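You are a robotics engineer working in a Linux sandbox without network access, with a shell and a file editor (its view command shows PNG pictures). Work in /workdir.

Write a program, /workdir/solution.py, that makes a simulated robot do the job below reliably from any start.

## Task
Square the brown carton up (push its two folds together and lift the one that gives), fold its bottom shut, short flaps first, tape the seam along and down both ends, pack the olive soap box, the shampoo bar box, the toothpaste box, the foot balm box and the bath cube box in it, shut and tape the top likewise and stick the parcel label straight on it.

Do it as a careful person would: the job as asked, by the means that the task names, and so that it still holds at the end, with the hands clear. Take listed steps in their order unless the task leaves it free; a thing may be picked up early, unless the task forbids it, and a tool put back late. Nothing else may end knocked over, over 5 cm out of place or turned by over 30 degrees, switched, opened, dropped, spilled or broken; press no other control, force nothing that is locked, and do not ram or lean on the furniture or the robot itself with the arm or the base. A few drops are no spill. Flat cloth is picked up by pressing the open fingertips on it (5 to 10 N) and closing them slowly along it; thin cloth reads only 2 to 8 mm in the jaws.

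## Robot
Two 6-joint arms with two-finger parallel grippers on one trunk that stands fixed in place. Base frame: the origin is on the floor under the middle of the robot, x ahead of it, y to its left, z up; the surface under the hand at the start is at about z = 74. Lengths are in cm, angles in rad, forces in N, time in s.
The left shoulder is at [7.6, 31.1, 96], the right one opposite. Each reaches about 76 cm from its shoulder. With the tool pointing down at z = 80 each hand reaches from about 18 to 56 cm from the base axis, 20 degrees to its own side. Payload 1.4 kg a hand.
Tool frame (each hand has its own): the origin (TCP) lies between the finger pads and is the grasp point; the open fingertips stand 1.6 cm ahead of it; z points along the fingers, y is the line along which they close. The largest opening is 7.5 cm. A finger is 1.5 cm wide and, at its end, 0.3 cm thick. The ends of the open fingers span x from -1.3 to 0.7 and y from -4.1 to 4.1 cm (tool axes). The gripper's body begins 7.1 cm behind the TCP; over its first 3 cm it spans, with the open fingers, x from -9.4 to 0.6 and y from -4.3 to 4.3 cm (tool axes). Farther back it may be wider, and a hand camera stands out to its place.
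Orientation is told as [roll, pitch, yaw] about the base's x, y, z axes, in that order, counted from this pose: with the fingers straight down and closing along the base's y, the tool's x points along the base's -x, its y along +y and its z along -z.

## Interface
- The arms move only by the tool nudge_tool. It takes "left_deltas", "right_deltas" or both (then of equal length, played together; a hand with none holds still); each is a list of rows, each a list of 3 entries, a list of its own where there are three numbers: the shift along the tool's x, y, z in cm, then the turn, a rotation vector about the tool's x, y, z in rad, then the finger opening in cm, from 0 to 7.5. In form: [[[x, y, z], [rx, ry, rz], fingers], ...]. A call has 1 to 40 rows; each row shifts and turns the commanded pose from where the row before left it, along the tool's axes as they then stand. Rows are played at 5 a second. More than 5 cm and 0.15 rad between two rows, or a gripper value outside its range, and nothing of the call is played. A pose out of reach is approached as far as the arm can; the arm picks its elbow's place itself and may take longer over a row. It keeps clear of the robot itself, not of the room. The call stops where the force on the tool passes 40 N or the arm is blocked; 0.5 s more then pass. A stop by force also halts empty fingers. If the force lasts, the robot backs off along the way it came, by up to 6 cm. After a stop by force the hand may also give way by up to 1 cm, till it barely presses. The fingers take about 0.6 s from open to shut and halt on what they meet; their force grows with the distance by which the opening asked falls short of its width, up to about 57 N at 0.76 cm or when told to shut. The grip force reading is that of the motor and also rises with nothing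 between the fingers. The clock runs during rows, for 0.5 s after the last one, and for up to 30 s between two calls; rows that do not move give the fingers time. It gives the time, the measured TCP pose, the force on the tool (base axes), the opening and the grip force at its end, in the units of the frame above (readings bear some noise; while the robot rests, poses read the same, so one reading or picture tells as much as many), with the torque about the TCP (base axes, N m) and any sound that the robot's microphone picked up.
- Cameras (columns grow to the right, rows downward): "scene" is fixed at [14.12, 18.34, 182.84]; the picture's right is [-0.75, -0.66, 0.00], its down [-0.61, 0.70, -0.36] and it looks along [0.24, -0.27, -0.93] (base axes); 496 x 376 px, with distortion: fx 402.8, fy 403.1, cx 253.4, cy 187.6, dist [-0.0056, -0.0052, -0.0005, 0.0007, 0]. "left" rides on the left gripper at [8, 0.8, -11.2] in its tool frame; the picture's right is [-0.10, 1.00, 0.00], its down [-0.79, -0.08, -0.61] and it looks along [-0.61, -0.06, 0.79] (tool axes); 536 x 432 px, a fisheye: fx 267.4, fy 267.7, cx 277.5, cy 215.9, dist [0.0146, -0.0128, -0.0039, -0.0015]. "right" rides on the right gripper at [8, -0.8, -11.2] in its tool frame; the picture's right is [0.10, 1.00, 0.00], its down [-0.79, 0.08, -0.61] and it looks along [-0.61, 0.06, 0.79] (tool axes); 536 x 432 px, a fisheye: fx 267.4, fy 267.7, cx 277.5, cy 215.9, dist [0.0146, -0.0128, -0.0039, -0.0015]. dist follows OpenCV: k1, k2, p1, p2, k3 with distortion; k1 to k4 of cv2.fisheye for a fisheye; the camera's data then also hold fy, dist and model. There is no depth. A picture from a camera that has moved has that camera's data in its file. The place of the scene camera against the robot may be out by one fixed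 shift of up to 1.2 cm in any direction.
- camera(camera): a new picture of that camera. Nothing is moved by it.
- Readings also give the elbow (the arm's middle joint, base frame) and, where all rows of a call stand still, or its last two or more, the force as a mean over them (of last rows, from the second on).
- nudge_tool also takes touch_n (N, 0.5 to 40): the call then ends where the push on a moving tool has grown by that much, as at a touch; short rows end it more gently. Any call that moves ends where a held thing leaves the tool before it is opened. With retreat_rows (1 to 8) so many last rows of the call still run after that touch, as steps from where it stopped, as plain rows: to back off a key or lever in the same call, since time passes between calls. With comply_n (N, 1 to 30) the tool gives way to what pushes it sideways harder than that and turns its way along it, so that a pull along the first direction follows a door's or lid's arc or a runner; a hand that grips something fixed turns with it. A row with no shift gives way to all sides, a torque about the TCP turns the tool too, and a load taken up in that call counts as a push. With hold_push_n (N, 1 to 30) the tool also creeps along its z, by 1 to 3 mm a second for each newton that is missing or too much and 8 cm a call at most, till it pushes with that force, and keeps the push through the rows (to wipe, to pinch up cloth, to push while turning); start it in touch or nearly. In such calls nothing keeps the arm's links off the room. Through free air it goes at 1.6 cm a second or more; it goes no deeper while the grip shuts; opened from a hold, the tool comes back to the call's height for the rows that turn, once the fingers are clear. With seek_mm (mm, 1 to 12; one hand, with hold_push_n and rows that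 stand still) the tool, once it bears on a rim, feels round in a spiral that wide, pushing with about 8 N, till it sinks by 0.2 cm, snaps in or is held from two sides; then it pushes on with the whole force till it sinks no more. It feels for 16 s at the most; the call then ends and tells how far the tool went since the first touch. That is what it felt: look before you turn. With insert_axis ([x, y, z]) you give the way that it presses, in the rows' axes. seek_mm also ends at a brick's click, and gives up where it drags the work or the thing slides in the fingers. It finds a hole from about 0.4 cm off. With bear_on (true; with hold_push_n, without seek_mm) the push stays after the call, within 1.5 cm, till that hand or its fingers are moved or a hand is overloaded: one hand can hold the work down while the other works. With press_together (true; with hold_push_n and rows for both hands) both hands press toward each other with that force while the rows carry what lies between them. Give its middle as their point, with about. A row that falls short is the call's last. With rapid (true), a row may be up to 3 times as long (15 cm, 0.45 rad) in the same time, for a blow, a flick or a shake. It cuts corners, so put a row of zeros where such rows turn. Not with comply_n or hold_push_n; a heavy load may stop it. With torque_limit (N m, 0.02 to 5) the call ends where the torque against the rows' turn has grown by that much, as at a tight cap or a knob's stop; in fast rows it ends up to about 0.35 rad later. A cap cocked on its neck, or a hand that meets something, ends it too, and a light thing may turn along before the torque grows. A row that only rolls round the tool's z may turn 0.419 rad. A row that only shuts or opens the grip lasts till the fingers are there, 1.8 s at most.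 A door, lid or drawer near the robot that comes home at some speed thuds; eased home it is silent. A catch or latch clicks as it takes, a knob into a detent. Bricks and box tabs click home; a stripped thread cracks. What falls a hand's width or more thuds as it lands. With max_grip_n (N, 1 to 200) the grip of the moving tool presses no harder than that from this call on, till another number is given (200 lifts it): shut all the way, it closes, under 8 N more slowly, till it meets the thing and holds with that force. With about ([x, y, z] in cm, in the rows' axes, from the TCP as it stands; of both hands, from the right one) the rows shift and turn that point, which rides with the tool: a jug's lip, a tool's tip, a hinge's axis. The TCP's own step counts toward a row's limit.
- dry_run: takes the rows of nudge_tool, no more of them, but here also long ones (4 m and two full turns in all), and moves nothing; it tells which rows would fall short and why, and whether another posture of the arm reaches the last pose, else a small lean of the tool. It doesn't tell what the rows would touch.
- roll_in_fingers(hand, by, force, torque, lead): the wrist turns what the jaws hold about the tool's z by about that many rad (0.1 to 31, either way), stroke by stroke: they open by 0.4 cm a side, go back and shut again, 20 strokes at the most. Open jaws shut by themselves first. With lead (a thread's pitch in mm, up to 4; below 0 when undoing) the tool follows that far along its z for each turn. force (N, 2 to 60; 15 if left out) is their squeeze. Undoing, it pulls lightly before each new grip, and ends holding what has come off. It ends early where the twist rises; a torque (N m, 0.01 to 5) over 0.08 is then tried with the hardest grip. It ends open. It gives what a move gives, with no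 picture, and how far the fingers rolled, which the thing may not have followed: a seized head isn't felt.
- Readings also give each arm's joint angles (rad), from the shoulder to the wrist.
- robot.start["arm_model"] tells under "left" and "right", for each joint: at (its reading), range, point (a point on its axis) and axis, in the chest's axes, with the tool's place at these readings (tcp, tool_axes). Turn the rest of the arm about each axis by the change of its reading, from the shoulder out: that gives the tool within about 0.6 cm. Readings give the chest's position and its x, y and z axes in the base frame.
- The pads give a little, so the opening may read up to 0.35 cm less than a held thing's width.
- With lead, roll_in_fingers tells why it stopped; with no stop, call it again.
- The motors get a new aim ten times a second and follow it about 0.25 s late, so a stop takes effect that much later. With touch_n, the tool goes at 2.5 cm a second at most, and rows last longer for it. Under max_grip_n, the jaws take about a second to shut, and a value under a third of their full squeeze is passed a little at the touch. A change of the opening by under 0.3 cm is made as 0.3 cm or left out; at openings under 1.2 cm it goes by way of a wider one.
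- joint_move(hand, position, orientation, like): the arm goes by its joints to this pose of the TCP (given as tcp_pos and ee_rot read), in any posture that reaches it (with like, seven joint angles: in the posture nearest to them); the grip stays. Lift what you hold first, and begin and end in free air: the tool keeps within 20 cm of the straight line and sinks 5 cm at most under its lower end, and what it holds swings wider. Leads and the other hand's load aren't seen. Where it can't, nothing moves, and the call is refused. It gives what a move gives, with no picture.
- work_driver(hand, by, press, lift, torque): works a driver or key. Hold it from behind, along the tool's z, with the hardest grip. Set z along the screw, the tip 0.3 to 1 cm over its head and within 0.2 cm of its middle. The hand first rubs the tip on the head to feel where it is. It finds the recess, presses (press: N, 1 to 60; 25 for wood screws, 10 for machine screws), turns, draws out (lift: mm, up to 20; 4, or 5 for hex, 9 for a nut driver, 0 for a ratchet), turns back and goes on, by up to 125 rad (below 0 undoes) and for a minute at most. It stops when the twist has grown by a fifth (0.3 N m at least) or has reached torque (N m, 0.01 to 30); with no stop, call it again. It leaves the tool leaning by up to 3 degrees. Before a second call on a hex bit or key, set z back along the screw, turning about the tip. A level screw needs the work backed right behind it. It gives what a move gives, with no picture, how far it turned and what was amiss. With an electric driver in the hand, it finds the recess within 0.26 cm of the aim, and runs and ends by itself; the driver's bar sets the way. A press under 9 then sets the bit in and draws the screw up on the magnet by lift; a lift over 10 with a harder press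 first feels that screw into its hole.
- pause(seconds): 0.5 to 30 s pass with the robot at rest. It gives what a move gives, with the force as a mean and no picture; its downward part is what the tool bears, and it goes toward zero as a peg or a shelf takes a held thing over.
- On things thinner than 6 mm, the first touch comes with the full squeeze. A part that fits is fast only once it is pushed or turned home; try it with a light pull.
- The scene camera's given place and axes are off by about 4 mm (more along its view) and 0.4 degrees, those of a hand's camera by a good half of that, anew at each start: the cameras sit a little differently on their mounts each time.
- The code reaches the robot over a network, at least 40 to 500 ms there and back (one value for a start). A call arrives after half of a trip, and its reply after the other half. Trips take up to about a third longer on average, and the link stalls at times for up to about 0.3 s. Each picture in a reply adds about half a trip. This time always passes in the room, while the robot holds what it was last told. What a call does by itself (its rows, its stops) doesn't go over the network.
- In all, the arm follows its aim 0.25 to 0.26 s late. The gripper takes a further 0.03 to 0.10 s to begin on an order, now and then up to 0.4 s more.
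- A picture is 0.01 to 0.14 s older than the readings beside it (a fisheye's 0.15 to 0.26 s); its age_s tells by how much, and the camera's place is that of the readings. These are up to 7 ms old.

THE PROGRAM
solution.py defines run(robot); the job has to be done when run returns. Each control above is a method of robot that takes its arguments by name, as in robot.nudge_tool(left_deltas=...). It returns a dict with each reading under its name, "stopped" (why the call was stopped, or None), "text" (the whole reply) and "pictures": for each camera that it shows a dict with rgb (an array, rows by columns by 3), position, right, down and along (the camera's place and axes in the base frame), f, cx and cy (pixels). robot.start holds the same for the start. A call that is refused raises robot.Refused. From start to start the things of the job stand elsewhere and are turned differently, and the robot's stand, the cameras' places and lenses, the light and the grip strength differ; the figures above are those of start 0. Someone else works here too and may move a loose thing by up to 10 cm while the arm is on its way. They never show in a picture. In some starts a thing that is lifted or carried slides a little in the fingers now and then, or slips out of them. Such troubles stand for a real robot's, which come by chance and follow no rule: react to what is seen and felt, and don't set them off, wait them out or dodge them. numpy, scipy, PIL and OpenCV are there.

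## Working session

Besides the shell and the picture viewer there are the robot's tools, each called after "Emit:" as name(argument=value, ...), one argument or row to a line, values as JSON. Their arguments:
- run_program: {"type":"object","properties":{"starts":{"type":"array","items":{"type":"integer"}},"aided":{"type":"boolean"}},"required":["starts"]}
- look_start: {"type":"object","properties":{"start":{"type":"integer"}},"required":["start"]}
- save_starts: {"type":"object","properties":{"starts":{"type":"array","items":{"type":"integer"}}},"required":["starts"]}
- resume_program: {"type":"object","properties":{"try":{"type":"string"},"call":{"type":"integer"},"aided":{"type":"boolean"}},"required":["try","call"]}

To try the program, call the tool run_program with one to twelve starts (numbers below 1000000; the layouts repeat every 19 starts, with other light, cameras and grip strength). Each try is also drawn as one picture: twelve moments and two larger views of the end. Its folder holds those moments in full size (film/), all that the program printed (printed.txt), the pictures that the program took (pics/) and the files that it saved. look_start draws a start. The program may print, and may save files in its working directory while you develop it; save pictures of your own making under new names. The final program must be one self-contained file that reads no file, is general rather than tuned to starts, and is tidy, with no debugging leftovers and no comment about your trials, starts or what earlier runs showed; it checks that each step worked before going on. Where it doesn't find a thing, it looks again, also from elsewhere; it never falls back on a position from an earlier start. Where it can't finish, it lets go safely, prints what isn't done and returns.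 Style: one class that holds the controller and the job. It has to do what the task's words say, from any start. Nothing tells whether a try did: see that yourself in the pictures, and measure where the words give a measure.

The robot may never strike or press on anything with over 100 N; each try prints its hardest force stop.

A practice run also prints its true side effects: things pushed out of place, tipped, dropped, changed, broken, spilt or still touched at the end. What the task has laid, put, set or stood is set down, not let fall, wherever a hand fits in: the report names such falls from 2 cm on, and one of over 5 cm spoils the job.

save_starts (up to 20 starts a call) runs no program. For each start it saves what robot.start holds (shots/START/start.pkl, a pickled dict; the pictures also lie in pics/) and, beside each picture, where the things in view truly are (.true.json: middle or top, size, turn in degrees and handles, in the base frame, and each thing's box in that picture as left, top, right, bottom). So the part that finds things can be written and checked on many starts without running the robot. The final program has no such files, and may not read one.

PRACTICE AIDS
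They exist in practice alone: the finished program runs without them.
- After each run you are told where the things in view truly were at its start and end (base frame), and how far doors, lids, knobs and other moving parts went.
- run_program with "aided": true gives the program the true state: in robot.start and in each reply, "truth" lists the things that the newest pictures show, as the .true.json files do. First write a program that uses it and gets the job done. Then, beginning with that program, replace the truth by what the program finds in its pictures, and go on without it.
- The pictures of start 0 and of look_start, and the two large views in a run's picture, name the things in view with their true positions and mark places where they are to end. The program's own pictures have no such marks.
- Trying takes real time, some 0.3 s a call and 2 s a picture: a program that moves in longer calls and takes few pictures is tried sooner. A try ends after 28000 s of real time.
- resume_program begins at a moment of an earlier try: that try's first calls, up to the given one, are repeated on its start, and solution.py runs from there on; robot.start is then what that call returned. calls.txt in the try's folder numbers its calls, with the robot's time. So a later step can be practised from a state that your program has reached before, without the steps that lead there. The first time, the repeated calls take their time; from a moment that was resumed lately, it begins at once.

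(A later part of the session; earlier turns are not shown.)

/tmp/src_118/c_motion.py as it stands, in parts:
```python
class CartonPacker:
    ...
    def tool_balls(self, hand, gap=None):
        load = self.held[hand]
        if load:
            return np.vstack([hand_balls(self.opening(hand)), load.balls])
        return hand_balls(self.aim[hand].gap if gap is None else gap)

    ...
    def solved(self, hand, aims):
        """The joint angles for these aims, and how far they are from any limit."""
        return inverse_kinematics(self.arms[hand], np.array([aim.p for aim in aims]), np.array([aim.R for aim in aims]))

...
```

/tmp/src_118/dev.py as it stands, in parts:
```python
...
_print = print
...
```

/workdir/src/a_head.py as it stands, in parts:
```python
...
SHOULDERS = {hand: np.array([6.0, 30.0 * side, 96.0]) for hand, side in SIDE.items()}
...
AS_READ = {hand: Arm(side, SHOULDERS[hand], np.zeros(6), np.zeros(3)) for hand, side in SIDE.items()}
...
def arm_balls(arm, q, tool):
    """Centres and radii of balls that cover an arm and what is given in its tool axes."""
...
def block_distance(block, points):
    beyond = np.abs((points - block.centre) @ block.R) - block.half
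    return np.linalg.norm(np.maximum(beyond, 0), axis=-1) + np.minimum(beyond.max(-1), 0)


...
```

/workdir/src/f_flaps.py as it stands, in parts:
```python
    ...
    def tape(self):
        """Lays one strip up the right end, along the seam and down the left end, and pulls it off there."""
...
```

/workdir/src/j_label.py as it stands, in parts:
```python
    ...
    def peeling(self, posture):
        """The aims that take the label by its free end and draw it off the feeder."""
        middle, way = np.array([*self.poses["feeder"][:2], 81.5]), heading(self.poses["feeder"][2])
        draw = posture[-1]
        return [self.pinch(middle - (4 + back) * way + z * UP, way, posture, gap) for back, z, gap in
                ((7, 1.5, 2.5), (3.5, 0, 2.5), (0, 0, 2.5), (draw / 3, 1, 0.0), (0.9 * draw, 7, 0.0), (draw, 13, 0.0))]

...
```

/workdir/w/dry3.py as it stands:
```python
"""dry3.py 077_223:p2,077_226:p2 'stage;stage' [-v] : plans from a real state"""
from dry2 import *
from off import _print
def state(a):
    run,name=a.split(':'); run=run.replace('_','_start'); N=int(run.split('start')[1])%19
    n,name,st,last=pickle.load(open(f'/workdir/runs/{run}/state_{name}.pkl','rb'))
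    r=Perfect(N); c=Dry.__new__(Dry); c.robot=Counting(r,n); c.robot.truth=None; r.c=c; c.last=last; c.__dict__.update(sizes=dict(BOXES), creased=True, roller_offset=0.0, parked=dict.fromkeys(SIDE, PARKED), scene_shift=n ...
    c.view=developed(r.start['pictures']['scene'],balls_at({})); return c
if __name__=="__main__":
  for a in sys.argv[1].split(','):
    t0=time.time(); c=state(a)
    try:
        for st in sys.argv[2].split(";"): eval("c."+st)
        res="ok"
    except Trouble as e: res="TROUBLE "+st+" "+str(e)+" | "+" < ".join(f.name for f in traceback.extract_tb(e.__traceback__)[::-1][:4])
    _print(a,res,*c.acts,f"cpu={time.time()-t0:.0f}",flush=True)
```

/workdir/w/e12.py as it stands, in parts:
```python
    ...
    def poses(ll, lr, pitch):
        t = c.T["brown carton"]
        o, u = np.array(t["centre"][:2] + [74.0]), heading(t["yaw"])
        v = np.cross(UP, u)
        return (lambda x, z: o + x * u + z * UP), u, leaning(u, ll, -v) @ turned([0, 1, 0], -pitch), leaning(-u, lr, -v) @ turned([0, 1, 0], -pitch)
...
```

```bash
cd /workdir
cat w/e42.py; cat src/j_label.py; cat src/y_job.py; python3 build.py w/e42.py runs/119_start414/state_gun.pkl
```

```text
def run(robot):
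    stages(robot)

    # ---------------------------------------------------------------- the label

    @staticmethod
    def pinch(spot, way, posture, gap=0.0):
        """The aim that has the fingertips over and under a level sheet, whose far end lies that way."""
        skew, pitch, side, _ = posture
        z = turned(UP, skew) @ way
        return fingertip(spot, turned(np.cross(UP, way), pitch) @ frame(z, side * np.cross(UP, z)), gap)

    def peeling(self, posture):
        """The aims that take the label by its free end and draw it off the feeder."""
        middle, way = np.array([*self.poses["feeder"][:2], 81.5]), heading(self.poses["feeder"][2])
        draw = posture[-1]
        return [self.pinch(middle - (4 + back) * way + z * UP, way, posture, gap) for back, z, gap in
                ((7, 1.5, 2.5), (3.5, 0, 2.5), (0, 0, 2.5), (draw / 3, 1, 0.0), (0.9 * draw, 7, 0.0), (draw, 13, 0.0))]

    def laying(self, posture, side, end, turn=0):
        """The aims that set the label's far end on a long flap of the carton, if that were turned so far, lower the
        label and draw the fingers off it."""
        way, across = (turned(UP, turn) @ axis for axis in (end * self.seam()[1], side * self.carton.R[:, 1]))
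        far = self.seam()[0] + 3.5 * across + LABEL[0] / 2 * way
        steps = [(45, 0, 4, 0.0), *((angle, 0, 0, 0.0) for angle in (45, 35, 25, 15, 8)),
                 (8, 0, 0.7, 1.5), (8, 5, 0.7, 1.5), (8, 5, 5, 1.5)]
        return [self.pinch(far - (9.5 * heading(angle)[0] + back) * way + (9.5 * heading(angle)[1] + z) * UP, way, posture, gap)
                for angle, back, z, gap in steps]

    def take_label(self):
        """Takes the label off the feeder, in a way in which it can be laid on the carton."""
        self.locate("feeder")
        if any(self.look_at("right", np.array([*self.poses["feeder"][:2], 81.5]), far) for far in (26, 34)):
            self.confirm("feeder", "right")
        del self.blocks["feeder"][1:]
        postures = choices(graded(range(-60, 61, 5), 0, 40), graded((20, 27, 34, 38, 42), 27, 20), graded((-1, 1)), graded((9, 3), 9, 5))
        postures = [(-score, option) for score, option, _ in
                    self.ranked("right", lambda _, *o: self.peeling(o), postures, need=-0.1, enough=1.0, count=len(postures))]
        turns = [(0, 0), *((3 + abs(turn) / 50, turn) for turn in (-60, -45, -30, 30, 45, 60))]
        options = choices(postures, graded((1, -1), 1, 2), graded((-1, 1)), turns)
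        for _ in range(4):
            posture, _, _, turn = self.choose(["right"], lambda _, *o: self.laying(*o), options, "lay the label", ignore=CARTON)[1]
            if not turn:
                break
            self.park()
            self.slide_carton(self.carton.centre[:2], bearing(self.carton.R[:, 0]) + turn)
            self.see_carton()
        else:
            raise Trouble("the carton does not turn to where the label can be laid on it")
        self.travel(right=self.peeling(posture)[0], rest=2)
        self.confirm("feeder", "right", turn=0.2)
        aims, way = self.peeling(posture), heading(self.poses["feeder"][2])
        self.move(right=aims[1], step=1.2)
        for back in (0.0, 0.8, 1.5):
            self.move(right=aims[2]._replace(p=aims[2].p - back * way), step=1.2, rest=2)
            self.fingers("right", 0.0, rest=5, max_grip_n=30)
            self.dbg_label("pinched")  #dbg
            if self.opening("right") < 0.25:
                break
            self.fingers("right", aims[2].gap)
        else:
            raise Trouble("the label's free end is not in the fingers")
        droop = self.aim["right"].R.T @ (way - 0.8 * UP)
        self.held["right"] = Load(np.array([(*(TIP + far * droop), 3.0) for far in (3, 6)]), TIP, 0.0)
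        self.carrying["right"] = "label", posture
        self.move(right=aims[3:], step=1.2)
        self.dbg_label("peeled")  #dbg

    def lay_label(self):
        """Lays the label in the fingers on the carton."""
        posture, options = self.carrying["right"][1], choices(graded((1, -1), 1, 2), graded((-1, 1)))
        with self.unloaded("right"):
            place = self.choose(["right"], lambda _, *o: self.laying(posture, *o), options, "lay the label", ignore=CARTON)[1]
        aims = self.laying(posture, *place)
        self.approach(right=aims[0], ignore=CARTON[:1])
        self.held["right"] = self.carrying["right"] = None
        self.dbg_label("over")  #dbg
        self.move(right=aims[1:6], step=1.0, rest=1)
        self.dbg_label("laid")  #dbg
        self.move(right=aims[6], rest=3)
        self.move(right=aims[7:], step=1.0)
        self.dbg_label("left")  #dbg

    def label_shows(self):
        """Whether the label is seen to lie on the carton."""
        self.park()
        return self.find("label", self.look("scene"), self.carton.centre[:2], 9)

    def press_label(self):
        """Presses the label on, from its middle out."""
        top, d, _ = self.seam()
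        middle = np.array([*self.poses["label"][:2], top[2]])

        def plan(_, spin, lean):
            R = tilted(spin, lean, 0, d)
            return [fingertip(middle + along * d + z * UP, R, 4.0, -push * UP) for along in (0, 4.3, -4.3)
                    for z, push in ((2, 0), (0, 0), (0, 12), (0, 0), (2, 0))]

        options = choices(graded((0, 180)), graded(range(-30, 31, 10), 0, 40))
        hand, option = self.choose(SIDE, plan, options, "press the label on", ignore=(*CARTON, "label"))
        aims = plan(hand, *option)
        self.approach(**{hand: aims[0]}, ignore=CARTON[:1])
        self.move(**{hand: aims[1:]}, step=1.2)
        self.dbg_label("pressed")  #dbg

    # ---------------------------------------------------------------- the job

    def withdraw(self):
        """Sets down what the hands carry, lets go of all else and takes the hands away."""
        def back_off(hand, *shifts):
            for by in shifts:
                with contextlib.suppress(Trouble):
                    return self.move(**{hand: self.shifted(hand, by)}, step=1.5)

        for hand in SIDE:
            if self.carrying[hand] and self.carrying[hand][0] == "carton":
                self.carrying[hand] = None
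                back_off(hand, -3.0 * UP)
            if self.carrying[hand] and self.carrying[hand][0] != "label" and self.opening(hand) < 1.2:
                self.held[hand] = self.carrying[hand] = None
        for hand in sorted(SIDE, key=lambda hand: not self.carrying[hand]):
            self.take_up(hand)
            if self.carrying[hand]:
                back_off(hand, 10 * UP, 6 * UP, 3 * UP)
            elif not self.is_parked(hand):
                self.fingers(hand, min(self.opening(hand) + 2.5, 7.5) if self.opening(hand) > 0.1 else 0.0)
                back_off(hand, 2 * UP - 4 * self.aim[hand].R[:, 2], 5 * UP, 4 * UP + 3 * AHEAD)
        self.park(*(hand for hand in SIDE if not self.carrying[hand]))
        for hand in SIDE:
            if self.carrying[hand] and self.carrying[hand][0] == "gun":
                self.lay_gun(self.poses["gun"])
            elif self.carrying[hand] and self.carrying[hand][0] in BOXES:
                self.park(hand)
                view = self.look("scene")
                for name in set(BOXES) - {*self.packed, self.carrying[hand][0]}:
                    self.find(name, view)
                self.put_aside(hand, self.carrying[hand][0], self.free_places(hand, self.carrying[hand][0]))
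        self.park()

    def look_over(self):
        """Finds the carton and the loose things anew."""
        if self.table is None:
            return
        if self.carton.shear < 10:
            self.locate("flat")
            view = self.look("scene")
        else:
            standing = self.carton.R[2, 2] > 0.5 and (max(self.carton.flaps) > 0 or self.packed)
            view = self.see_carton(*part_shut(self.carton) if standing else tumbled(self.carton))
        for name in ("gun", *BOXES):
            if name not in self.packed and not (name in self.blocks and self.refine(name, view, self.poses[name])):
                self.locate(name, view)

    def make_room(self):
        """Takes the gun and the boxes out of the carton's way."""
        self.ready_gun()
        self.clear_site(wait=True)
        self.place_flat()
        self.clear_site()

    def open_carton(self):
        """Squares the carton up and stands it on the site with its bottom flaps on top."""
        for _ in range(8):
            tube, (place, yaw) = self.carton, self.site("fold")
            if tube.R[2, 2] > 0.5:
                if abs(tube.shear - 90) < 4:
                    return
                self.shear_square(place, yaw)
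            elif tube.shear > 22:
                self.stand_up(place, yaw + 12)
            else:
                if self.tries:
                    self.make_room()
                self.place_flat()
                self.square_up()
            self.see_carton(tube)
        raise Trouble("the carton does not stay square")

    def bring_to(self, name):
        for _ in range(4):
            if self.is_at(name):
                return
            tube = self.carton
            (self.slide_carton if min(tube.flaps) > 30 else self.swing_round)(*self.site(name))
            self.see_carton(tube)

    def fold_shut(self):
        """Folds the flaps at the upper end, the short ones first."""
        self.let_flaps_up()
        if max(self.carton.flaps[1::2]) < 20:
            self.bring_to("fold")
            if self.carton.shut and 50 < max(self.carton.flaps) < 80:
                with contextlib.suppress(NoWay):
                    self.tuck_in()
            most = min(152 + 4 * self.tries, 160)
            self.shut_short_flaps(left=most, right=108 if self.carton.shut else most)
            self.see_carton()
            self.bring_to("tape")
        elif min(self.carton.flaps) > 30 and not self.is_at("tape", 4, 12):
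            self.bring_to("tape")
        self.shut_long_flaps()
        self.see_carton(*part_shut(self.carton))
        self.creased = True

    def tape_shut(self):
        """Tapes the seam at the upper end."""
        if not self.creased:
            if min(self.carton.flaps) > 80 and self.taped():
                return
            self.fold_shut()
        self.locate("gun")
        self.ready_gun()
        self.take_gun()
        try:
            self.tape()
        finally:
            self.keep_clear_of(self.carton._replace(flaps=(90, 50, 90, 50)))
        self.park("left")
        self.lay_gun(self.poses["gun"])
        if not self.taped():
            self.let_flaps_up()
            raise Trouble("the tape does not lie along the seam and down both ends")

    def turn_over(self):
        """Stands the carton on its taped bottom."""
        if not self.carton.shut:
            self.note(self.carton._replace(R=self.carton.R * [1, -1, -1], shear=90.0, shut=True, flaps=(0, 0, 0, 0)))
        for _ in range(5):
            if self.carton.R[2, 2] > 0.5:
                return
            if self.carton.R[2, 2] < -0.5:
                self.tip_over()
            else:
                self.stand_up(*self.site("pack"))
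            self.see_carton(*tumbled(self.carton))
        raise Trouble("the carton does not come to stand on its bottom")

    def pack_box(self):
        """Packs the next box, or first its neighbour where that is nearer to hand, and sees that it lies in the carton."""
        try:
            self.clear_site()
        except NoWay:
            self.make_way()
            self.clear_site()
        name, *later = (name for name in PLACES if name not in self.packed)
        if len(later) == 2 and self.far(name) - REACHES[name] > max(self.far(later[0]) - REACHES[later[0]], 3):
            name = later[0]
        self.bring_to("pack")
        before, mishap = self.contents(), None
        try:
            try:
                self.pack(name)
            except NoWay:
                self.fetch(name, 56)
                self.pack(name)
        except Trouble as trouble:
            mishap = trouble
            self.withdraw()
        changed = ndimage.gaussian_filter(np.minimum(np.linalg.norm(self.contents() - before, axis=-1), 0.4), 2) > 0.2
        print("   changed", changed.sum() / 4)  #dbg
        self.park()
        if changed.sum() < 70 and (mishap or self.find(name, self.look("scene"))):
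            raise mishap or Trouble(f"the {name} is not in the carton")
        self.packed.append(name)
        self.dbg_packed()  #dbg

    def stick_label(self):
        """Sticks the label on, and sees that it lies straight."""
        if self.carrying["right"] or not self.label_shows():
            if not self.carrying["right"]:
                self.take_label()
            self.lay_label()
            if not self.label_shows():
                raise Trouble("the label is not on the carton")
        self.press_label()
        self.see_carton()
        if not self.label_shows():
            raise Trouble("the label does not stay on the carton")
        askew = abs(wrapped(self.poses["label"][2] - bearing(self.carton.R[:, 0]), 180))
        if askew > 8:
            print(f"The label has stuck {askew:.0f} degrees askew.")

    def attempt(self, step):
        """Does a step. After a trouble it lets go, looks again and takes the step up anew. Tells whether it is done."""
        self.body_margin = 0.0
        for self.tries in range(5):
            try:
                if self.tries:
                    self.withdraw()
                    self.look_over()
                step()
                return True
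            except (Trouble, self.robot.Refused) as trouble:
                self.dbg_trouble(trouble)  #dbg
                print(f"Trouble: {trouble}.")
        return False

    def steps(self):
        return [("find the things", self.survey), ("make room", self.make_room),
                ("square the carton up", self.open_carton), ("fold the bottom shut", self.fold_shut),
                ("tape the bottom", self.tape_shut), ("turn the carton over", self.turn_over),
                *((f"pack box {k + 1} of {len(BOXES)}", self.pack_box) for k in range(len(BOXES))),
                ("fold the top shut", self.fold_shut), ("tape the top", self.tape_shut),
                ("put the tape gun back", self.return_gun), ("stick the label on", self.stick_label)]

    def run(self):
        """Does the steps in their order; where one cannot be done, it leaves things safe and says what is left."""
        steps = self.steps()
        for k, (_, step) in enumerate(steps):
            if not self.attempt(step):
                self.attempt(self.withdraw)
                if self.gun_home is not None and step != self.return_gun:
                    self.attempt(self.return_gun)
                print("Not done: " + "; ".join(what for what, _ in steps[k:]) + ".")
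                return
        print("The carton is packed, taped and labelled.")
resume at call (602, 'gun')
```

Emit:
resume_program(
  try="119_start414",
  call=602,
  aided=true,
)

```text
start 414: the program ran to its end; ended at 1881 s after 54 calls; force stops 1, the hardest at 40 N; side effects: none; picture: runs/121_start414/film.png
truly, at the start (base frame, cm): brown carton middle [24.6, -18.1, 74.2], turned -129.0 degrees; olive soap box middle [62.6, -17.4, 75.5], turned -175.0 degrees; brown carton inside top [21.1, -15.3, 82.3], turned -129.0 degrees; shampoo bar box middle [39.0, 9.3, 75.5], turned 115.0 degrees; toothpaste box middle [49.9, 3.3, 75.5], turned -65.0 degrees; foot balm box middle [69.1, -4.3, 75.8], turned -19.0 degrees; bath cube box middle [42.8, -8.5, 75.6], turned 92.0 degrees; parcel label middle [28.3, -47.1, 81.5], turned -149.0 degrees; brown carton front top flap middle [31.7, -23.8, 74.2], turned to 0.0 degrees (shut 90.0, open 0.0); brown carton left top flap middle [33.6, -20.8, 74.8], turned to 0.0 degrees (shut 90.0, open 0.0); brown carton left wall middle [26.8, -15.3, 74.8], turned to 2.0 degrees (shut 90.0, open 0.0); brown carton back top flap middle [21.7, -36.2, 75.1], turned to 0.0 degrees (shut 90.0, open 0.0); brown carton back wall middle [14.6, -30.5, 75.1], turned to 178.0 degrees (shut 90.0, open 0.0); brown carton left bottom flap middle [20.0, -9.8, 74.8], turned to 0.0 degrees (shut 90.0, open 0.0); brown carton front bottom flap middle [17.5, -12.3, 74.2], turned to 0.0 degrees (shut 90.0, open 0.0); label feeder middle [29.7, -49.4, 77.7], turned -149.0 degrees
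truly, at the end (base frame, cm): brown carton middle [39.1, 1.3, 79.2], turned 8.0 degrees; olive soap box middle [38.8, -3.1, 76.1], turned -169.0 degrees; brown carton inside top [40.2, -6.7, 74.8], turned 8.0 degrees; shampoo bar box middle [47.3, -2.0, 76.2], turned -169.0 degrees; toothpaste box middle [43.6, -2.5, 79.2], turned 8.0 degrees; foot balm box middle [48.1, -8.8, 76.5], turned 6.0 degrees; bath cube box middle [40.3, -9.4, 76.2], turned -172.0 degrees; parcel label middle [16.5, -48.0, 88.3], turned 148.0 degrees; blue tape gun middle [5.0, -55.9, 76.9], turned -59.0 degrees; label feeder middle [29.7, -49.4, 77.7], turned -149.0 degrees
truly, parts that move: brown carton front top flap turns from 90 (shut) to 0 (open) degrees: 0 at the start, -0.4 to 90.5 on the way, 90.3 at the end; brown carton left top flap turns from 90 (shut) to 0 (open) degrees: 0 at the start, -1.2 to 161.9 on the way, 98.4 at the end; brown carton left wall turns from 90 (shut) to 0 (open) degrees: 2 at the start, 2 to 132.1 on the way, 87.6 at the end; brown carton back top flap turns from 90 (shut) to 0 (open) degrees: 0 at the start, -8.1 to 90.3 on the way, 90.2 at the end; brown carton back wall turns from 90 (shut) to 0 (open) degrees: 178 at the start, 47.9 to 178 on the way, 92.4 at the end; brown carton left bottom flap turns from 90 (shut) to 0 (open) degrees: 0 at the start, -0.6 to 160 on the way, 89.7 at the end; brown carton front bottom flap turns from 90 (shut) to 0 (open) degrees: 0 at the start, -4.4 to 90.6 on the way, 90 at the end; brown carton back bottom flap turns from 90 (shut) to 0 (open) degrees: 0 at the start, -4.8 to 90.6 on the way, 90 at the end
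trouble label 623 a move fell short: right hand out of reach, approached as far as the arm can: row 9 (row 9: the arm would meet the robot's body; short by 0.5 cm and 0.0 rad)
trouble label 635 there is no way to lay the label
trouble label 642 there is no way to lay the label
trouble label 649 there is no way to lay the label
trouble label 656 there is no way to lay the label
gave up label
```

```bash
cd /workdir; cut -c1-220 runs/121_start414/log.txt | head -80; cut -c1-260 runs/121_start414/calls.txt | sed -n 1,40p
```

```text
   find[605s] feeder 0.62/0.95/(0.0) (29 -48 -60) err (0.2 -0.6 -0.8)
   find[607h] feeder 0.00/0.90/(0.1) (29 -48 -59) err (0.6 -0.9 0.1)
   choose lay the label [(-6.94, 'right', ((-30, 42, -1, 9), 1, -1, 45))]
   pair slide the carton -1.1 {'left': (np.float64(9.0), 5, 180, 10), 'right': (np.float64(9.0), -5, 180, 20)} ['(0.40 4.84)', '(0.35 5.68)']
      still (1.00 0.00)
  T611 pressed wall=88 btf=90 ftf=90 lbf=90 ltf=98 rtf=90 ([44.0, -0.3, 79.2], -35.0, 90) 
       l: e=(-0.4 0.8 0.1) f=(0.8 -1.1 -8.5) g=1.97 r: e=(-1.7 -0.6 0.0) f=(2.4 1.4 -10.4) g=1.94 
   ** MOVED[612] olive soap box [40.8, -3.4, 76.1] 149.0 -> [38.8, -3.1, 76.1] -169.0 hand 14
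   ** MOVED[612] shampoo bar box [47.8, -8.4, 76.2] 148.0 -> [47.3, -2.0, 76.2] -169.0 hand 14
   ** MOVED[612] toothpaste box [44.7, -6.2, 79.2] -35.0 -> [43.6, -2.5, 79.2] 8.0 hand 13
   ** MOVED[612] foot balm box [43.7, -13.9, 76.5] -36.0 -> [48.1, -8.8, 76.5] 6.0 hand 10
   ** MOVED[612] bath cube box [37.6, -9.1, 76.2] 146.0 -> [40.3, -9.4, 76.2] -172.0 hand 14
  T612 slid wall=88 btf=90 ftf=90 lbf=90 ltf=98 rtf=90 ([39.1, 1.3, 79.2], 8.0, 90) 
       l: e=(0.0 0.9 0.2) f=(-1.0 -3.5 -8.3) g=1.94 r: e=(-0.1 -0.9 0.1) f=(0.8 4.2 -7.6) g=1.97 
   SEE[615] (40.9 -6.8 79.3) yaw 8 sh 91 fl (90 91 90 90) agree 0.97 sup 0.99 (1.22) | err (0.6 -0.0) yaw 0.4 sh 0.5  [39.1, 1.3, 79.2] | exp (-0.9 -0.5) 2 -0
   choose lay the label [(-2.68, 'right', ((-30, 42, -1, 9), 1, 1, 0))]
   find[617h] feeder 0.00/0.90/(-0.2) (29 -48 -59) err (0.2 -0.7 0.2)
   !! near right 0.1 feeder in take_label<stick_label<attempt
   !! near right -0.2 feeder in fingers<take_label<stick_label
     L 621 pinched [('(-18.1 38.4 -1.9)', -65, 1, [81.5, 83.9])] 0.02 (-0.3 -1.8 -4.4) 
   !! near right -6.3 feeder in take_label<stick_label<attempt
!! TROUBLE label 623 a move fell short: right hand out of reach, approached as far as the arm can: row 9 (row 9: the arm would meet the robot's body; short by 0.5 cm and 0.0 rad) | None | play < play < move < take_label
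Trouble: a move fell short: right hand out of reach, approached as far as the arm can: row 9 (row 9: the arm would meet the robot's body; short by 0.5 cm and 0.0 rad).
   !! near right -0.8 feeder in back_off<withdraw<attempt
   !! near right -1.1 feeder in back_off<withdraw<attempt
   !! near right -1.3 feeder in back_off<withdraw<attempt
   !! near right -1.5 feeder in travel<park<withdraw
      top 1 (1.00 0.44)
   SEE[631] (40.9 -6.8 79.3) yaw 8 sh 91 fl (90 91 90 90) agree 0.97 sup 0.99 (1.22 0.92 1.16 1.16 1.18 1.19 1.20) | err (0.6 -0.0) yaw 0.4 sh 0.5  [39.1, 1.3, 79.2] | exp (0.0 -0.0) -0 -0
   find[631s] gun 0.00/0.91/(-0.0) (5 -57 -60) err (-0.1 -1.2 -1.5)
   ** MOVED[632] parcel label [17.2, -58.7, 103.9] 101.0 -> [8.5, -50.5, 88.2] 87.0 hand 8
   ** MOVED[634] parcel label [8.5, -50.6, 88.2] 87.0 -> [16.6, -48.0, 88.4] 148.0 hand 8
   find[635h] gun 0.69/0.84/(1.0) (5 -57 -59) err (0.3 -1.1 -0.1)
!! TROUBLE label 635 there is no way to lay the label | None | choose < lay_label < stick_label < attempt
Trouble: there is no way to lay the label.
   ** MOVED[636] parcel label [16.6, -47.9, 88.4] 148.0 -> [16.6, -47.9, 98.5] 149.0 hand 8
   ** MOVED[637] parcel label [16.6, -47.9, 98.5] 149.0 -> [19.7, -54.4, 103.4] 106.0 hand 7
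      top 1 (1.00 0.44)
   SEE[638] (40.9 -6.8 79.3) yaw 8 sh 91 fl (90 91 90 91) agree 0.97 sup 0.99 (1.22 0.91 1.16 1.16 1.18 1.19 1.20) | err (0.6 -0.0) yaw 0.4 sh 0.6  [39.1, 1.3, 79.2] | exp (-0.0 -0.0) 0 -0
   find[638s] gun 0.00/0.91/(-0.0) (5 -57 -61) err (-0.1 -1.1 -1.7)
   ** MOVED[639] parcel label [19.7, -54.4, 103.4] 106.0 -> [9.1, -50.5, 88.3] 88.0 hand 8
   ** MOVED[641] parcel label [9.1, -50.5, 88.3] 88.0 -> [16.6, -48.0, 88.3] 148.0 hand 8
   find[642h] gun 0.69/0.83/(1.0) (5 -57 -59) err (0.3 -1.5 -0.2)
!! TROUBLE label 642 there is no way to lay the label | None | choose < lay_label < stick_label < attempt
Trouble: there is no way to lay the label.
   ** MOVED[643] parcel label [16.6, -48.0, 88.3] 148.0 -> [16.6, -48.0, 98.1] 148.0 hand 8
   ** MOVED[644] parcel label [16.6, -48.0, 98.1] 148.0 -> [19.7, -54.3, 103.2] 106.0 hand 7
      top 1 (1.00 0.44)
   SEE[645] (40.9 -6.8 79.3) yaw 8 sh 91 fl (90 91 90 90) agree 0.97 sup 0.98 (1.22 0.91 1.16 1.16 1.18 1.19 1.20) | err (0.6 -0.0) yaw 0.4 sh 0.6  [39.1, 1.3, 79.2] | exp (-0.0 0.0) -0 -0
   find[645s] gun 0.00/0.91/(-0.0) (5 -57 -61) err (-0.1 -1.3 -2.2)
   ** MOVED[646] parcel label [19.7, -54.3, 103.2] 106.0 -> [9.1, -50.9, 88.3] 89.0 hand 8
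   ** MOVED[648] parcel label [9.1, -50.9, 88.3] 89.0 -> [16.4, -47.9, 88.3] 148.0 hand 8
   find[649h] gun 0.70/0.84/(1.0) (5 -57 -59) err (0.3 -1.1 -0.2)
!! TROUBLE label 649 there is no way to lay the label | None | choose < lay_label < stick_label < attempt
Trouble: there is no way to lay the label.
   ** MOVED[650] parcel label [16.5, -48.0, 88.3] 148.0 -> [16.5, -48.0, 98.2] 148.0 hand 8
   ** MOVED[651] parcel label [16.5, -48.0, 98.2] 148.0 -> [19.9, -55.5, 103.0] 105.0 hand 7
      top 1 (1.00 0.44)
   SEE[652] (40.9 -6.8 79.3) yaw 8 sh 91 fl (90 91 90 90) agree 0.97 sup 0.99 (1.22 0.91 1.16 1.16 1.18 1.19 1.20) | err (0.6 -0.0) yaw 0.4 sh 0.6  [39.1, 1.3, 79.2] | exp (-0.0 -0.0) 0 -0
   find[652s] gun 0.00/0.88/(-0.0) (5 -57 -60) err (-0.1 -1.0 -1.3)
   ** MOVED[653] parcel label [19.9, -55.4, 103.0] 105.0 -> [9.0, -50.7, 88.2] 88.0 hand 8
   ** MOVED[655] parcel label [8.9, -50.7, 88.2] 88.0 -> [16.5, -48.0, 88.3] 148.0 hand 8
   find[656h] gun 0.68/0.83/(1.0) (5 -57 -59) err (0.3 -1.5 -0.2)
!! TROUBLE label 656 there is no way to lay the label | None | choose < lay_label < stick_label < attempt
Trouble: there is no way to lay the label.
1 0.1 s camera
2 3.7 s nudge_tool
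3 3.9 s camera
4 31.0 s nudge_tool
5 31.2 s camera
6 36.3 s nudge_tool
7 36.5 s camera
8 40.5 s nudge_tool
9 40.7 s camera
10 43.6 s nudge_tool
11 43.8 s camera
12 49.0 s nudge_tool
13 49.2 s camera
14 53.1 s nudge_tool
15 53.4 s camera
16 57.0 s nudge_tool
17 57.3 s camera
18 61.8 s nudge_tool
19 62.0 s camera
20 66.0 s nudge_tool
21 66.2 s camera
22 69.7 s nudge_tool
23 70.0 s camera
24 74.7 s nudge_tool
25 74.9 s camera
26 80.3 s nudge_tool
27 84.6 s nudge_tool
28 84.8 s camera
29 89.6 s nudge_tool
30 89.8 s camera
31 93.7 s nudge_tool
32 93.9 s camera
33 97.5 s nudge_tool
34 97.8 s camera
35 102.4 s nudge_tool
36 102.7 s camera
37 106.5 s nudge_tool
38 106.7 s camera
39 110.2 s nudge_tool
40 110.4 s camera
```

```bash
cd /workdir; cat src/c_motion.py
```

```text
class CartonPacker:
    """The controller of the two arms, and the job."""

    def __init__(self, robot):
        self.robot = robot
        self.last = robot.start
        self.random = np.random.default_rng(1)
        self.held, self.carrying = dict.fromkeys(SIDE), dict.fromkeys(SIDE)
        self.arms = dict(AS_READ)
        self.aim, self.sent = {hand: Aim(gap=self.opening(hand)) for hand in SIDE}, {}
        for hand in SIDE:
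            self.take_up(hand)
            self.sent[hand] = self.command(hand, self.aim[hand])
        self.blocks, self.scene_shift, self.body_margin = {}, np.zeros(3), 0.0
        self.carton = self.table = self.spots = self.gun_home = None
        self.poses, self.sizes, self.parked, self.packed = {}, dict(BOXES, gun=0), dict.fromkeys(SIDE, PARKED), []
        self.tries, self.creased, self.roller_offset, self.roller_trim = 0, False, 0.0, 0.0

    # ---------------------------------------------------------------- moving the arms

    def read_joints(self, hand):
        R = Rotation.from_euler("xyz", self.last[hand + "_ee_rot"]).as_matrix() @ TOOL_DOWN
        return inverse_kinematics(AS_READ[hand], np.array(self.last[hand + "_tcp_pos"], float), R)[0]

    def pose(self, hand):
        """The tool's pose, as far as it is known."""
        return chain(self.arms[hand], self.read_joints(hand))[2:]

    def point(self, hand, at=TIP):
        p, R = self.pose(hand)
        return p + R @ at

    def opening(self, hand):
        return float(self.last[hand + "_finger_gap"])

    def take_up(self, hand):
        """Goes on from where the hand stands."""
        self.aim[hand] = Aim(*self.pose(hand), self.aim[hand].gap, np.zeros(3), TIP)

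    def start_afresh(self, hand):
        """Sets the robot's own commanded pose, which a stop leaves unknown, to where the hand stands."""
        self.take_up(hand)
        self.sent[hand] = p, R = self.command(hand, self.aim[hand])
        with contextlib.suppress(self.robot.Refused):
            self.robot.joint_move(hand=hand, position=p.tolist(), like=self.last[hand + "_joint angles"],
                                  orientation=Rotation.from_matrix(R @ TOOL_DOWN.T).as_euler("xyz").tolist())

    def command(self, hand, aim):
        """The pose to ask for, so that the soft joints give the aim under its push and the held weight."""
        arm, load, torque = self.arms[hand], self.held[hand], np.zeros(6)
        q = inverse_kinematics(arm, aim.p, aim.R)[0]
        if aim.push is not None and np.any(aim.push):
            torque += joint_torques(arm, q, aim.p + aim.R @ (TIP if aim.at is None else aim.at), aim.push)
        if load:
            torque += joint_torques(arm, q, aim.p + aim.R @ load.centre, load.weight * UP)
        if torque.any():
            torque *= min(1.0, MOST_LEAD / max(np.linalg.norm(chain(arm, q + torque / STIFFNESS)[2] - aim.p), 1.0))
        return chain(AS_READ[hand], q + torque / STIFFNESS)[2:]

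    def felt(self, hand, at=TIP):
        """The force that the tool puts on things at its point `at`, from how far the joints have given."""
        arm, load, q, (p, R) = self.arms[hand], self.held[hand], self.read_joints(hand), self.pose(hand)
        torque = (inverse_kinematics(AS_READ[hand], *self.sent[hand])[0] - q) * STIFFNESS
        if load:
            torque -= joint_torques(arm, q, p + R @ load.centre, load.weight * UP)
        trust = 1 / np.array([50.0, 50.0, 50.0, 8.0, 8.0, 8.0])
        levers = joint_torques(arm, q, p + R @ at, np.eye(3))
        return np.linalg.lstsq(levers * trust[:, None], torque * trust, rcond=None)[0]

    def completed(self, hand, path):
        """The path from the present aim on, with what each aim leaves open filled in."""
        full = [self.aim[hand]]
        for aim in [path] if isinstance(path, Aim) else path:
            before = full[-1]
            full.append(Aim(before.p if aim.p is None else np.asarray(aim.p, float),
                            before.R if aim.R is None else aim.R,
                            before.gap if aim.gap is None else aim.gap,
                            np.zeros(3) if aim.push is None else np.asarray(aim.push, float),
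                            before.at if aim.at is None else aim.at))
        return full

    @staticmethod
    def between(a, b, t):
        R = blended(a.R, b.R, t)
        point = (1 - t) * (a.p + a.R @ b.at) + t * (b.p + b.R @ b.at)
        return Aim(point - R @ b.at, R, b.gap, (1 - t) * a.push + t * b.push, b.at)

    def move(self, left=None, right=None, step=3.0, turn=0.11, rest=0, **options):
        """Takes one hand or both through their aims, leg by leg together."""
        paths = {hand: self.completed(hand, path) for hand, path in (("left", left), ("right", right))
                 if path is not None}
        legs = max(len(path) for path in paths.values()) - 1
        counts = np.ones(legs, int)
        for hand, path in paths.items():
            path += [path[-1]] * (legs + 1 - len(path))
            poses = [self.sent[hand]] + [self.command(hand, aim) for aim in path[1:]]
            for k, (a, b) in enumerate(zip(poses, poses[1:])):
                size = max(np.linalg.norm(b[0] - a[0]) / step, np.linalg.norm(rotvec(a[1].T @ b[1])) / turn)
                counts[k] = max(counts[k], int(np.ceil(size - 1e-6)))
        rows = {}
        for hand, path in paths.items():
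            aims = [self.between(a, b, (k + 1) / n) for a, b, n in zip(path, path[1:], counts) for k in range(n)]
            rows[hand] = [(aim, self.command(hand, aim)) for aim in aims + [aims[-1]] * rest]
            if min(self.reach(hand, *zip(*(pose for _, pose in rows[hand]))), self.solved(hand, aims)[1].min()) < -0.005:
                raise Trouble(f"the {hand} arm does not reach far enough")
        for first in range(0, int(counts.sum()) + rest, 40):
            if self.play({hand: r[first:first + 40] for hand, r in rows.items()}, options):
                return False
        return True

    def play(self, rows, options):
        """One call of the robot. Tells whether it ended early."""
        deltas = {}
        for hand, steps in rows.items():
            p, R = self.sent[hand]
            deltas[hand + "_deltas"] = []
            for aim, (next_p, next_R) in steps:
                shift, twist = R.T @ (next_p - p), rotvec(R.T @ next_R)
                shift *= min(1.0, 4.95 / max(np.linalg.norm(shift), 1e-9))
                twist *= min(1.0, 0.149 / max(np.linalg.norm(twist), 1e-9))
                deltas[hand + "_deltas"].append([shift.tolist(), twist.tolist(), min(float(aim.gap), 7.5)])
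                p, R = p + R @ shift, R @ Rotation.from_rotvec(twist).as_matrix()
            self.aim[hand], self.sent[hand] = steps[-1][0], (p, R)
        self.last = self.robot.nudge_tool(**deltas, **options)
        short, stop = re.search(r".*out of reach.*", self.last["text"]), self.last["stopped"] or ""
        lost = [(hand, self.carrying[hand][0]) for hand in SIDE if self.carrying[hand] and f"({hand} hand): the held" in stop]
        for hand, _ in lost:
            self.held[hand] = self.carrying[hand] = None
        self.body_margin += 0.7 * bool(short and "body" in short.group())
        for hand in SIDE if stop else rows if short else ():
            self.start_afresh(hand)
        if lost or short:
            raise Trouble(f"the {lost[0][1]} has slipped out of the fingers" if lost else "a move fell short: " + short.group())
        return bool(stop)

    def wait(self, seconds):
        self.last = self.robot.pause(seconds=seconds)

    def fingers(self, hand, gap, rest=3, **options):
        self.move(**{hand: self.aim[hand]._replace(gap=gap)}, rest=rest, **options)

    def come_down(self, hand):
        """Makes up for the height that the joints' friction has left a hand short of its aim."""
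        high = self.pose(hand)[0][2] - self.aim[hand].p[2]
        if high > 0.6:
            with contextlib.suppress(Trouble):
                self.move(**{hand: self.shifted(hand, -min(high, 1.5) * UP)})
            print("      came down", F([high, self.pose(hand)[0][2] - self.aim[hand].p[2] - min(high, 1.5)], 2))  #dbg

    def shifted(self, hand, by, gap=None):
        """The present aim, shifted and without its push."""
        return Aim(self.aim[hand].p + by, self.aim[hand].R, gap)

    # ---------------------------------------------------------------- keeping clear of things

    def tool_balls(self, hand, gap=None):
        load = self.held[hand]
        if load:
            return np.vstack([hand_balls(self.opening(hand)), load.balls])
        return hand_balls(self.aim[hand].gap if gap is None else gap)

    @contextlib.contextmanager
    def unloaded(self, hand):
        """For planning how to set down what a hand holds."""
        load, self.held[hand] = self.held[hand], None
        try:
            yield
        finally:
            self.held[hand] = load

    def solved(self, hand, aims):
        """The joint angles for these aims, and how far they are from any limit."""
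        return inverse_kinematics(self.arms[hand], np.array([aim.p for aim in aims]), np.array([aim.R for aim in aims]))

    @staticmethod
    def reach(hand, places, axes):
        """How far from any limit these commands keep."""
        return inverse_kinematics(AS_READ[hand], np.array(places), np.array(axes))[1].min()

    def joints(self, hand):
        return self.solved(hand, [self.aim[hand]])[0][0]

    def arms_apart(self, hand, q, other_q, gap=None, other_gap=None):
        mine, my_radii = arm_balls(self.arms[hand], q, self.tool_balls(hand, gap))
        its, its_radii = arm_balls(self.arms[OTHER[hand]], other_q, self.tool_balls(OTHER[hand], other_gap))
        squares = (dot(mine, mine)[..., :, None] + dot(its, its)[..., None, :]
                   - 2 * mine @ np.swapaxes(its, -1, -2))
        return (np.sqrt(np.maximum(squares, 0)) - my_radii[:, None] - its_radii).min((-1, -2)) - 1.5

    def clearance(self, hand, q, gap=None, ignore=()):
        """The least distance of the arm at these joint angles from the table, the things and the robot."""
        tool = self.tool_balls(hand, gap)
        (centres, radii), read = arm_balls(self.arms[hand], q, tool), arm_balls(AS_READ[hand], q, tool)[0]
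        distance = np.minimum.reduce([block_distance(block, read) for block in BODY]) - self.body_margin
        if "table" not in ignore:
            distance = np.minimum(distance, centres[..., 2] - TABLE)
        for name, blocks in self.blocks.items():
            if name not in ignore:
                for block in blocks:
                    distance = np.minimum(distance, block_distance(block, centres))
        least = (distance - radii).min(-1)
        own = np.linalg.norm(read[..., 13:, None, :] - read[..., None, :8, :], axis=-1)
        least = np.minimum(least, (own - radii[13:, None] - radii[:8]).min((-1, -2)) + 1.0)
        least = np.minimum(least, (np.linalg.norm(read[..., 10:, :] - SHOULDERS[hand], axis=-1) - radii[10:]).min(-1) - 7.0)
        if "arm" not in ignore:
            least = np.minimum(least, self.arms_apart(hand, q, self.joints(OTHER[hand]), gap))
        return least

    def rate(self, hand, aims, ignore=(), gap=None):
        """How well the arm reaches all these aims (rad), and how clear it keeps there (cm)."""
        q, margins = self.solved(hand, aims)
        reach = margins.min()
        if len(q) > 1 and np.abs(np.diff(q[:, 3:], axis=0)).max() > 2.0:
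            reach = -1.0
        if reach < 0.02:
            return reach, -99.0
        if any(aim.push is not None for aim in aims):
            reach = min(reach, self.reach(hand, *zip(*(self.command(hand, aim) for aim in aims))))
        return reach, self.clearance(hand, q, aims[0].gap if gap is None else gap, ignore).min()

    def ranked(self, hand, plan, options, ignore=(), need=0.3, enough=2.5, count=1):
        """The options whose aims, as `plan` gives them, cost least, are well reached and keep clear."""
        found = []
        for cost, option in options:
            if len(found) == count and -cost <= found[-1][0]:
                break
            aims = plan(hand, *option)
            reach, clear = self.rate(hand, aims, ignore)
            if reach > 0.03 and clear >= need:
                found.append((-cost - 4 * max(0.25 - reach, 0) - 0.5 * max(enough - clear, 0), option, aims))
                found = sorted(found, key=lambda f: -f[0])[:count]
        return found

    def choose(self, hands, plan, options, what, **rules):
        """The best hand and option."""
        found = [(score, hand, option) for hand in hands
                 for score, option, _ in self.ranked(hand, plan, options, **rules)]
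        if not found:
            raise NoWay(f"there is no way to {what}")
        print("   choose", what, re.sub(r"np.float64.([-0-9]+(.[0-9]{1,2})?)[0-9]*.", r"\1", str(found)))  #dbg
        return max(found, key=lambda f: f[0])[1:]

    def choose_pair(self, plan, options, what, ignore=(), count=12, **rules):
        """An option for each hand, such that the arms keep apart while they go through them together."""
        options = options if isinstance(options, dict) else dict.fromkeys(SIDE, options)
        found = {hand: [(score, option, self.solved(hand, aims)[0], aims[0].gap) for score, option, aims in
                        self.ranked(hand, plan, options[hand], (*ignore, "arm"), count=count, **rules)] for hand in SIDE}
        best, best_score = None, -np.inf
        for left, right in itertools.product(found["left"], found["right"]):
            if left[0] + right[0] > best_score:
                apart = self.arms_apart("left", left[2], right[2], left[3], right[3]).min()
                score = left[0] + right[0] - 0.5 * max(2.0 - apart, 0)
                if apart > 0 and score > best_score:
                    best, best_score = {"left": left[1], "right": right[1]}, score
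        if not best:
            raise NoWay(f"there is no way to {what}")
        print("   pair", what, round(best_score, 2), best, [F(self.rate(h, plan(h, *best[h]), (*ignore, "arm")), 2) for h in SIDE])  #dbg
        return best

    def route(self, hand, goal, gap, ignore):
        """Joint angles of a free way from where the arm is to the goal."""
        start = self.joints(hand)
        at_ends = self.clearance(hand, np.array([start, goal]), gap, ignore)

        def line(a, b):
            return np.linspace(a, b, int(np.abs(b - a).max() / 0.04) + 2)

        def spare(q):
            off = np.abs(q[:, None] - np.array([start, goal])).max(-1)
            return self.clearance(hand, q, gap, ignore) - np.minimum(3.0, (at_ends - 0.3 + 4 * off).min(-1))

        def free(a, b):
            return spare(line(a, b)).min() >= 0

        straight = line(start, goal)
        arch = np.abs(np.sin(np.linspace(0, np.pi, len(straight))))[:, None] ** 0.6 * [0, -1, 0, 0, 0, 0]
        ways = [way for way in (straight + rise * min(len(straight) / 15, 1) * arch for rise in (0, 0.14, 0.3))
                if spare(way).min() >= 0 and way[:, 1].min() > LIMITS[1, 0]]
        if ways:
            return max(ways, key=lambda way: np.minimum(spare(way), 4.0).mean())
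        usual = np.array([[-1.6, -0.9, 0.3, -9, 0.3, -9], [1.3, 1.2, 2.4, 9, 2.8, 9], start, goal])
        low = np.maximum(LIMITS[:, 0] + 0.05, usual.min(0))
        high = np.minimum(LIMITS[:, 1] - 0.05, usual.max(0) + 0.15)
        trees = [[(start, None)], [(goal, None)]]
        for k in range(1500):
            tree, facing = trees[k % 2], trees[1 - k % 2]
            target = self.random.uniform(low, high)
            if k % 4 < 2:
                near = tree[self.random.integers(len(tree))][0]
                target = np.clip(near + self.random.normal([0, -0.25, -0.1, 0.1, 0, 0], 0.25), low, high)
            parent = min(tree, key=lambda node: np.linalg.norm(node[0] - target))
            q = parent[0] + (target - parent[0]) * min(1.0, 0.7 / np.linalg.norm(target - parent[0]))
            if not free(parent[0], q):
                continue
            tree.append((q, parent))
            across = min(facing, key=lambda node: np.linalg.norm(node[0] - q))
            if free(q, across[0]):
                halves = []
                for node in (tree[-1], across)[::1 if k % 2 == 0 else -1]:
                    halves.append([])
                    while node:
                        halves[-1].append(node[0])
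                        node = node[1]
                way = np.vstack([line(a, b)[:-1] for a, b in itertools.pairwise(halves[0][::-1] + halves[1])] + [goal])
                for _ in range(30):
                    a, b = sorted(self.random.integers(len(way), size=2))
                    if b > a + 2 and free(way[a], way[b]):
                        way = np.vstack([way[:a], line(way[a], way[b]), way[b + 1:]])
                return way
        raise Trouble(f"the {hand} arm finds no free way")

    def paced(self, hand, way, count=None):
        """So many joint angles along a way, a row each, that the tool goes evenly and slows down at the end."""
        p, R = chain(self.arms[hand], way)[2:]
        turns = np.linalg.norm(rotvec(np.swapaxes(R[:-1], 1, 2) @ R[1:]), axis=1)
        sizes = np.maximum.reduce([np.linalg.norm(np.diff(p, axis=0), axis=1) / 3.8, turns / 0.125,
                                   np.abs(np.diff(way, axis=0)).max(1) / 0.2])
        gone = np.concatenate([[0], np.cumsum(sizes + 1e-6)])
        steps = np.cumsum([*np.ones(max((count or int(gone[-1]) + 3) - 3, 0)), 0.6, 0.3, 0.1])
        marks = gone[-1] * steps / steps[-1]
        return np.column_stack([np.interp(marks, gone, angles) for angles in way.T])

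    def travel(self, left=None, right=None, ignore=(), rest=0):
        """Takes one hand or both through free air to their aims."""
        aims = {hand: self.completed(hand, aim)[-1] for hand, aim in (("left", left), ("right", right))
                if aim is not None}
        goals = {}
        for hand, aim in aims.items():
            goals[hand], margin = inverse_kinematics(self.arms[hand], aim.p, aim.R)
            if margin < 0:
                raise Trouble(f"the {hand} arm does not reach far enough")
        gaps = {hand: max(aim.gap, self.aim[hand].gap) for hand, aim in aims.items()}
        both = len(aims) == 2
        ways = {hand: self.route(hand, goals[hand], gaps[hand], tuple(ignore) + ("arm",) * both) for hand in aims}
        count = max(len(self.paced(hand, way)) for hand, way in ways.items())
        ways = {hand: self.paced(hand, way, count) for hand, way in ways.items()}
        if both:
            apart = self.arms_apart("left", ways["left"], ways["right"])
            if apart.min() < min(3.0, apart[0] - 0.3, apart[-1] - 0.3):
                order = sorted(aims, key=lambda h: -self.arms_apart(h, goals[h], self.joints(OTHER[h])))
                for hand in order:
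                    self.travel(**{hand: aims[hand]}, ignore=ignore, rest=rest)
                return
        paths = {hand: [Aim(p, R, aims[hand].gap, None, np.zeros(3)) for p, R in zip(*chain(self.arms[hand], way)[2:])]
                 for hand, way in ways.items()}
        if not self.move(**paths, step=4.9, turn=0.148, rest=rest):
            nearly = all(np.abs(self.joints(hand) - goals[hand]).max() < 0.2 for hand in aims)
            if not (nearly and self.move(**aims, step=1.0, turn=0.04, rest=rest)):
                raise Trouble("an arm met something on its way")

    def is_parked(self, hand):
        return np.abs(self.joints(hand) - self.parked[hand]).max() < 0.1

    def park(self, *hands):
        away = [hand for hand in hands or SIDE if not self.is_parked(hand)]
        if away:
            self.travel(**{hand: Aim(*chain(self.arms[hand], self.parked[hand])[2:]) for hand in away})
        for hand in away:
            if np.linalg.norm(self.pose(hand)[0] - self.aim[hand].p) > 2.5:
                self.wait(1)
                print("!! RESYNC", hand, F(self.pose(hand)[0] - self.aim[hand].p))  #dbg
                self.start_afresh(hand)
```

```bash
cd /workdir; grep -nE 'TROUBLE|STOP|stop|^== ' runs/119_start414/log.txt | cut -c1-240; ls runs/121_start414 | head -20; cat src/z_run.py; cat build.py
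```

```text
41:== survey call 62 t=173
46:   ## STOP[70] stopped in row 1 (right hand): the force on the tool passed its limit at 40 N (the readings are from after the stop); the commanded pose is now the measured one in fingers<take_gun<shift_gun
48:       r: e=(-0.0 -0.0 0.0) f=(-0.0 0.0 -0.0) g=2.21 stopped in row 1 (right hand): the force on the tool passed its limit at 40 N (the readings are from after the stop); the commanded pose is now the measured one
92:== room call 143 t=402
131:== open call 182 t=519
163:== fold1 call 216 t=623
224:== tape1 call 298 t=810
226:   choose stop the carton's foot [(-0.42, 'right', (60, 50, 0))]
255:== turn call 321 t=878
273:== p1 call 344 t=948
296:== p2 call 377 t=1043
316:== p3 call 400 t=1104
341:== p4 call 433 t=1195
362:== p5 call 456 t=1258
426:== fold2 call 512 t=1417
484:== tape2 call 582 t=1582
494:== gun call 602 t=1629
512:!! TROUBLE label 623 a move fell short: right hand out of reach, approached as far as the arm can: row 9 (row 9: the arm would meet the robot's body; short by 0.5 cm and 0.0 rad) | None | play < play < move < take_label
541:!! TROUBLE label 660 the label is not on the carton | None | stick_label < attempt
563:   ## STOP[683] stopped in row 4 (right hand): the held thing left the tool; the commanded pose is now the measured one in take_label<stick_label<attempt
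564:     L 684 peeled [('(-16.5 43.3 -3.1)', 57, 180, [81.5, 81.6])] 0.02 (-0.0 -0.0 -0.0) stopped in row 4 (right hand): the held thing left the tool; the commanded pose is now the measured one
571:!! TROUBLE label 694 the label is not on the carton | None | stick_label < attempt
597:!! TROUBLE label 728 the label does not stay on the carton | None | stick_label < attempt
614:!! TROUBLE label 760 the feeder is not to be seen | None | locate < take_label < stick_label < attempt
calls.txt
cartons.pkl
film
film.png
log.txt
looks.pkl
pics
printed.txt
solution.py


def run(robot):
    CartonPacker(robot).run()
"""usage: build.py extra.py [state.pkl]   (dev build)  |  build.py final"""
import sys, glob, base64, zlib, pickle
parts = sorted(glob.glob('/workdir/src/[a-y]_*.py'))
s = "".join(open(p).read() for p in parts)
if sys.argv[1] == 'final':
    s += open('/workdir/src/z_run.py').read()
    s = ''.join(l for l in s.splitlines(True) if '#dbg' not in l)
else:
    st = ''
    if len(sys.argv) > 2:
        raw = open(sys.argv[2], 'rb').read()
        st = base64.b64encode(zlib.compress(raw)).decode()
        print('resume at call', pickle.loads(raw)[:2])
    s += open('/workdir/src/dev.py').read() + f"\nSTATE = '{st}'\n" + open(sys.argv[1]).read()
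compile(s, 'solution.py', 'exec')
open('/workdir/solution.py', 'w').write(s)
```

```bash
cd /workdir; cat > w/s54.py <<'E'
import sys; sys.path.insert(0,'/workdir/w')
from dry3 import *
from off import _print
import numpy as np
c=state("119_414:gun")
S=sys.modules[type(c).__module__]
c.poses["feeder"]=np.array([29.3,-48.3,-59.]) if "feeder" not in c.poses else c.poses["feeder"]
_print(c.poses["feeder"])
for draw in (9,3):
    aims=c.peeling((-30,42,-1,draw))
    for a in aims:
        q=c.solved("right",[a])[0]
        tool=c.tool_balls("right",2.5)
        read,radii=S.arm_balls(S.AS_READ["right"],q,tool)
        d=np.minimum.reduce([S.block_distance(b,read) for b in S.BODY])-radii
        own=np.linalg.norm(read[..., 13:, None, :] - read[..., None, :8, :], axis=-1)
        sh=(np.linalg.norm(read[..., 10:, :] - S.SHOULDERS["right"], axis=-1) - radii[10:]).min(-1) - 7.0
        _print(draw,np.round(a.p,1),np.round(q[0],2),'body',d.min().round(1),d.argmin(),'own',((own - radii[13:, None] - radii[:8]).min()+1).round(1),'sh',sh.round(1))
E
w/py w/s54.py 2>&1 | tail -20; grep -n "BODY\b" src/*.py | head; grep -n -A6 "^BODY" src/a_head.py
```

```text
python3.13: can't open file '/workdir/w/w/s54.py': [Errno 2] No such file or directory
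src/a_head.py:42:BODY = [Block(np.array(centre, float), np.eye(3), np.array(half, float)) for centre, half in  # which the arms keep off
src/c_motion.py:195:        distance = np.minimum.reduce([block_distance(block, read) for block in BODY]) - self.body_margin
src/d_see.py:58:        on_robot = block_distance(BODY[0], np.array([*pose[:2], TABLE + 6])) < -3
src/dev.py:52:            near = [(round(min((block_distance(b, cen) - rad).min() for b in bl), 1), nm) for nm, bl in [*self.blocks.items(), ("robot", BODY)] if bl and nm in ("leaflet", "feeder", "robot") or bl and nm == "gun" and not any("gun" in f.name for f in traceback.extract_stack()) or bl and nm in BOXES and nm not in self.packed and h == "right"]
42:BODY = [Block(np.array(centre, float), np.eye(3), np.array(half, float)) for centre, half in  # which the arms keep off
43-        (((0, 0, 80), (16, 40, 10)), ((0, 0, 83), (17, 43.4, 3.8)), ((-5, 0, 140), (7, 5, 50)))]
44-
45-# The postures (spin, forward, sideways) in which a hand's camera looks at the flat carton, where, and from how far.
46-SIGHTINGS = ((180, 0, 0, 0, 0, 28), (120, 0, -25, 5, 6, 25), (90, 15, 0, -4, -4, 30), (90, 45, 25, 6, 0, 26),
47-             (150, 30, 25, 8, -4, 26), (180, -15, 0, 6, 10, 24), (210, 30, -25, 8, 12, 26), (270, 45, -25, 3, -3, 27),
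48-             (270, 15, 0, -5, 6, 30), (240, 0, 25, 0, 0, 26), (180, 15, 0, 12, 20, 32))
```

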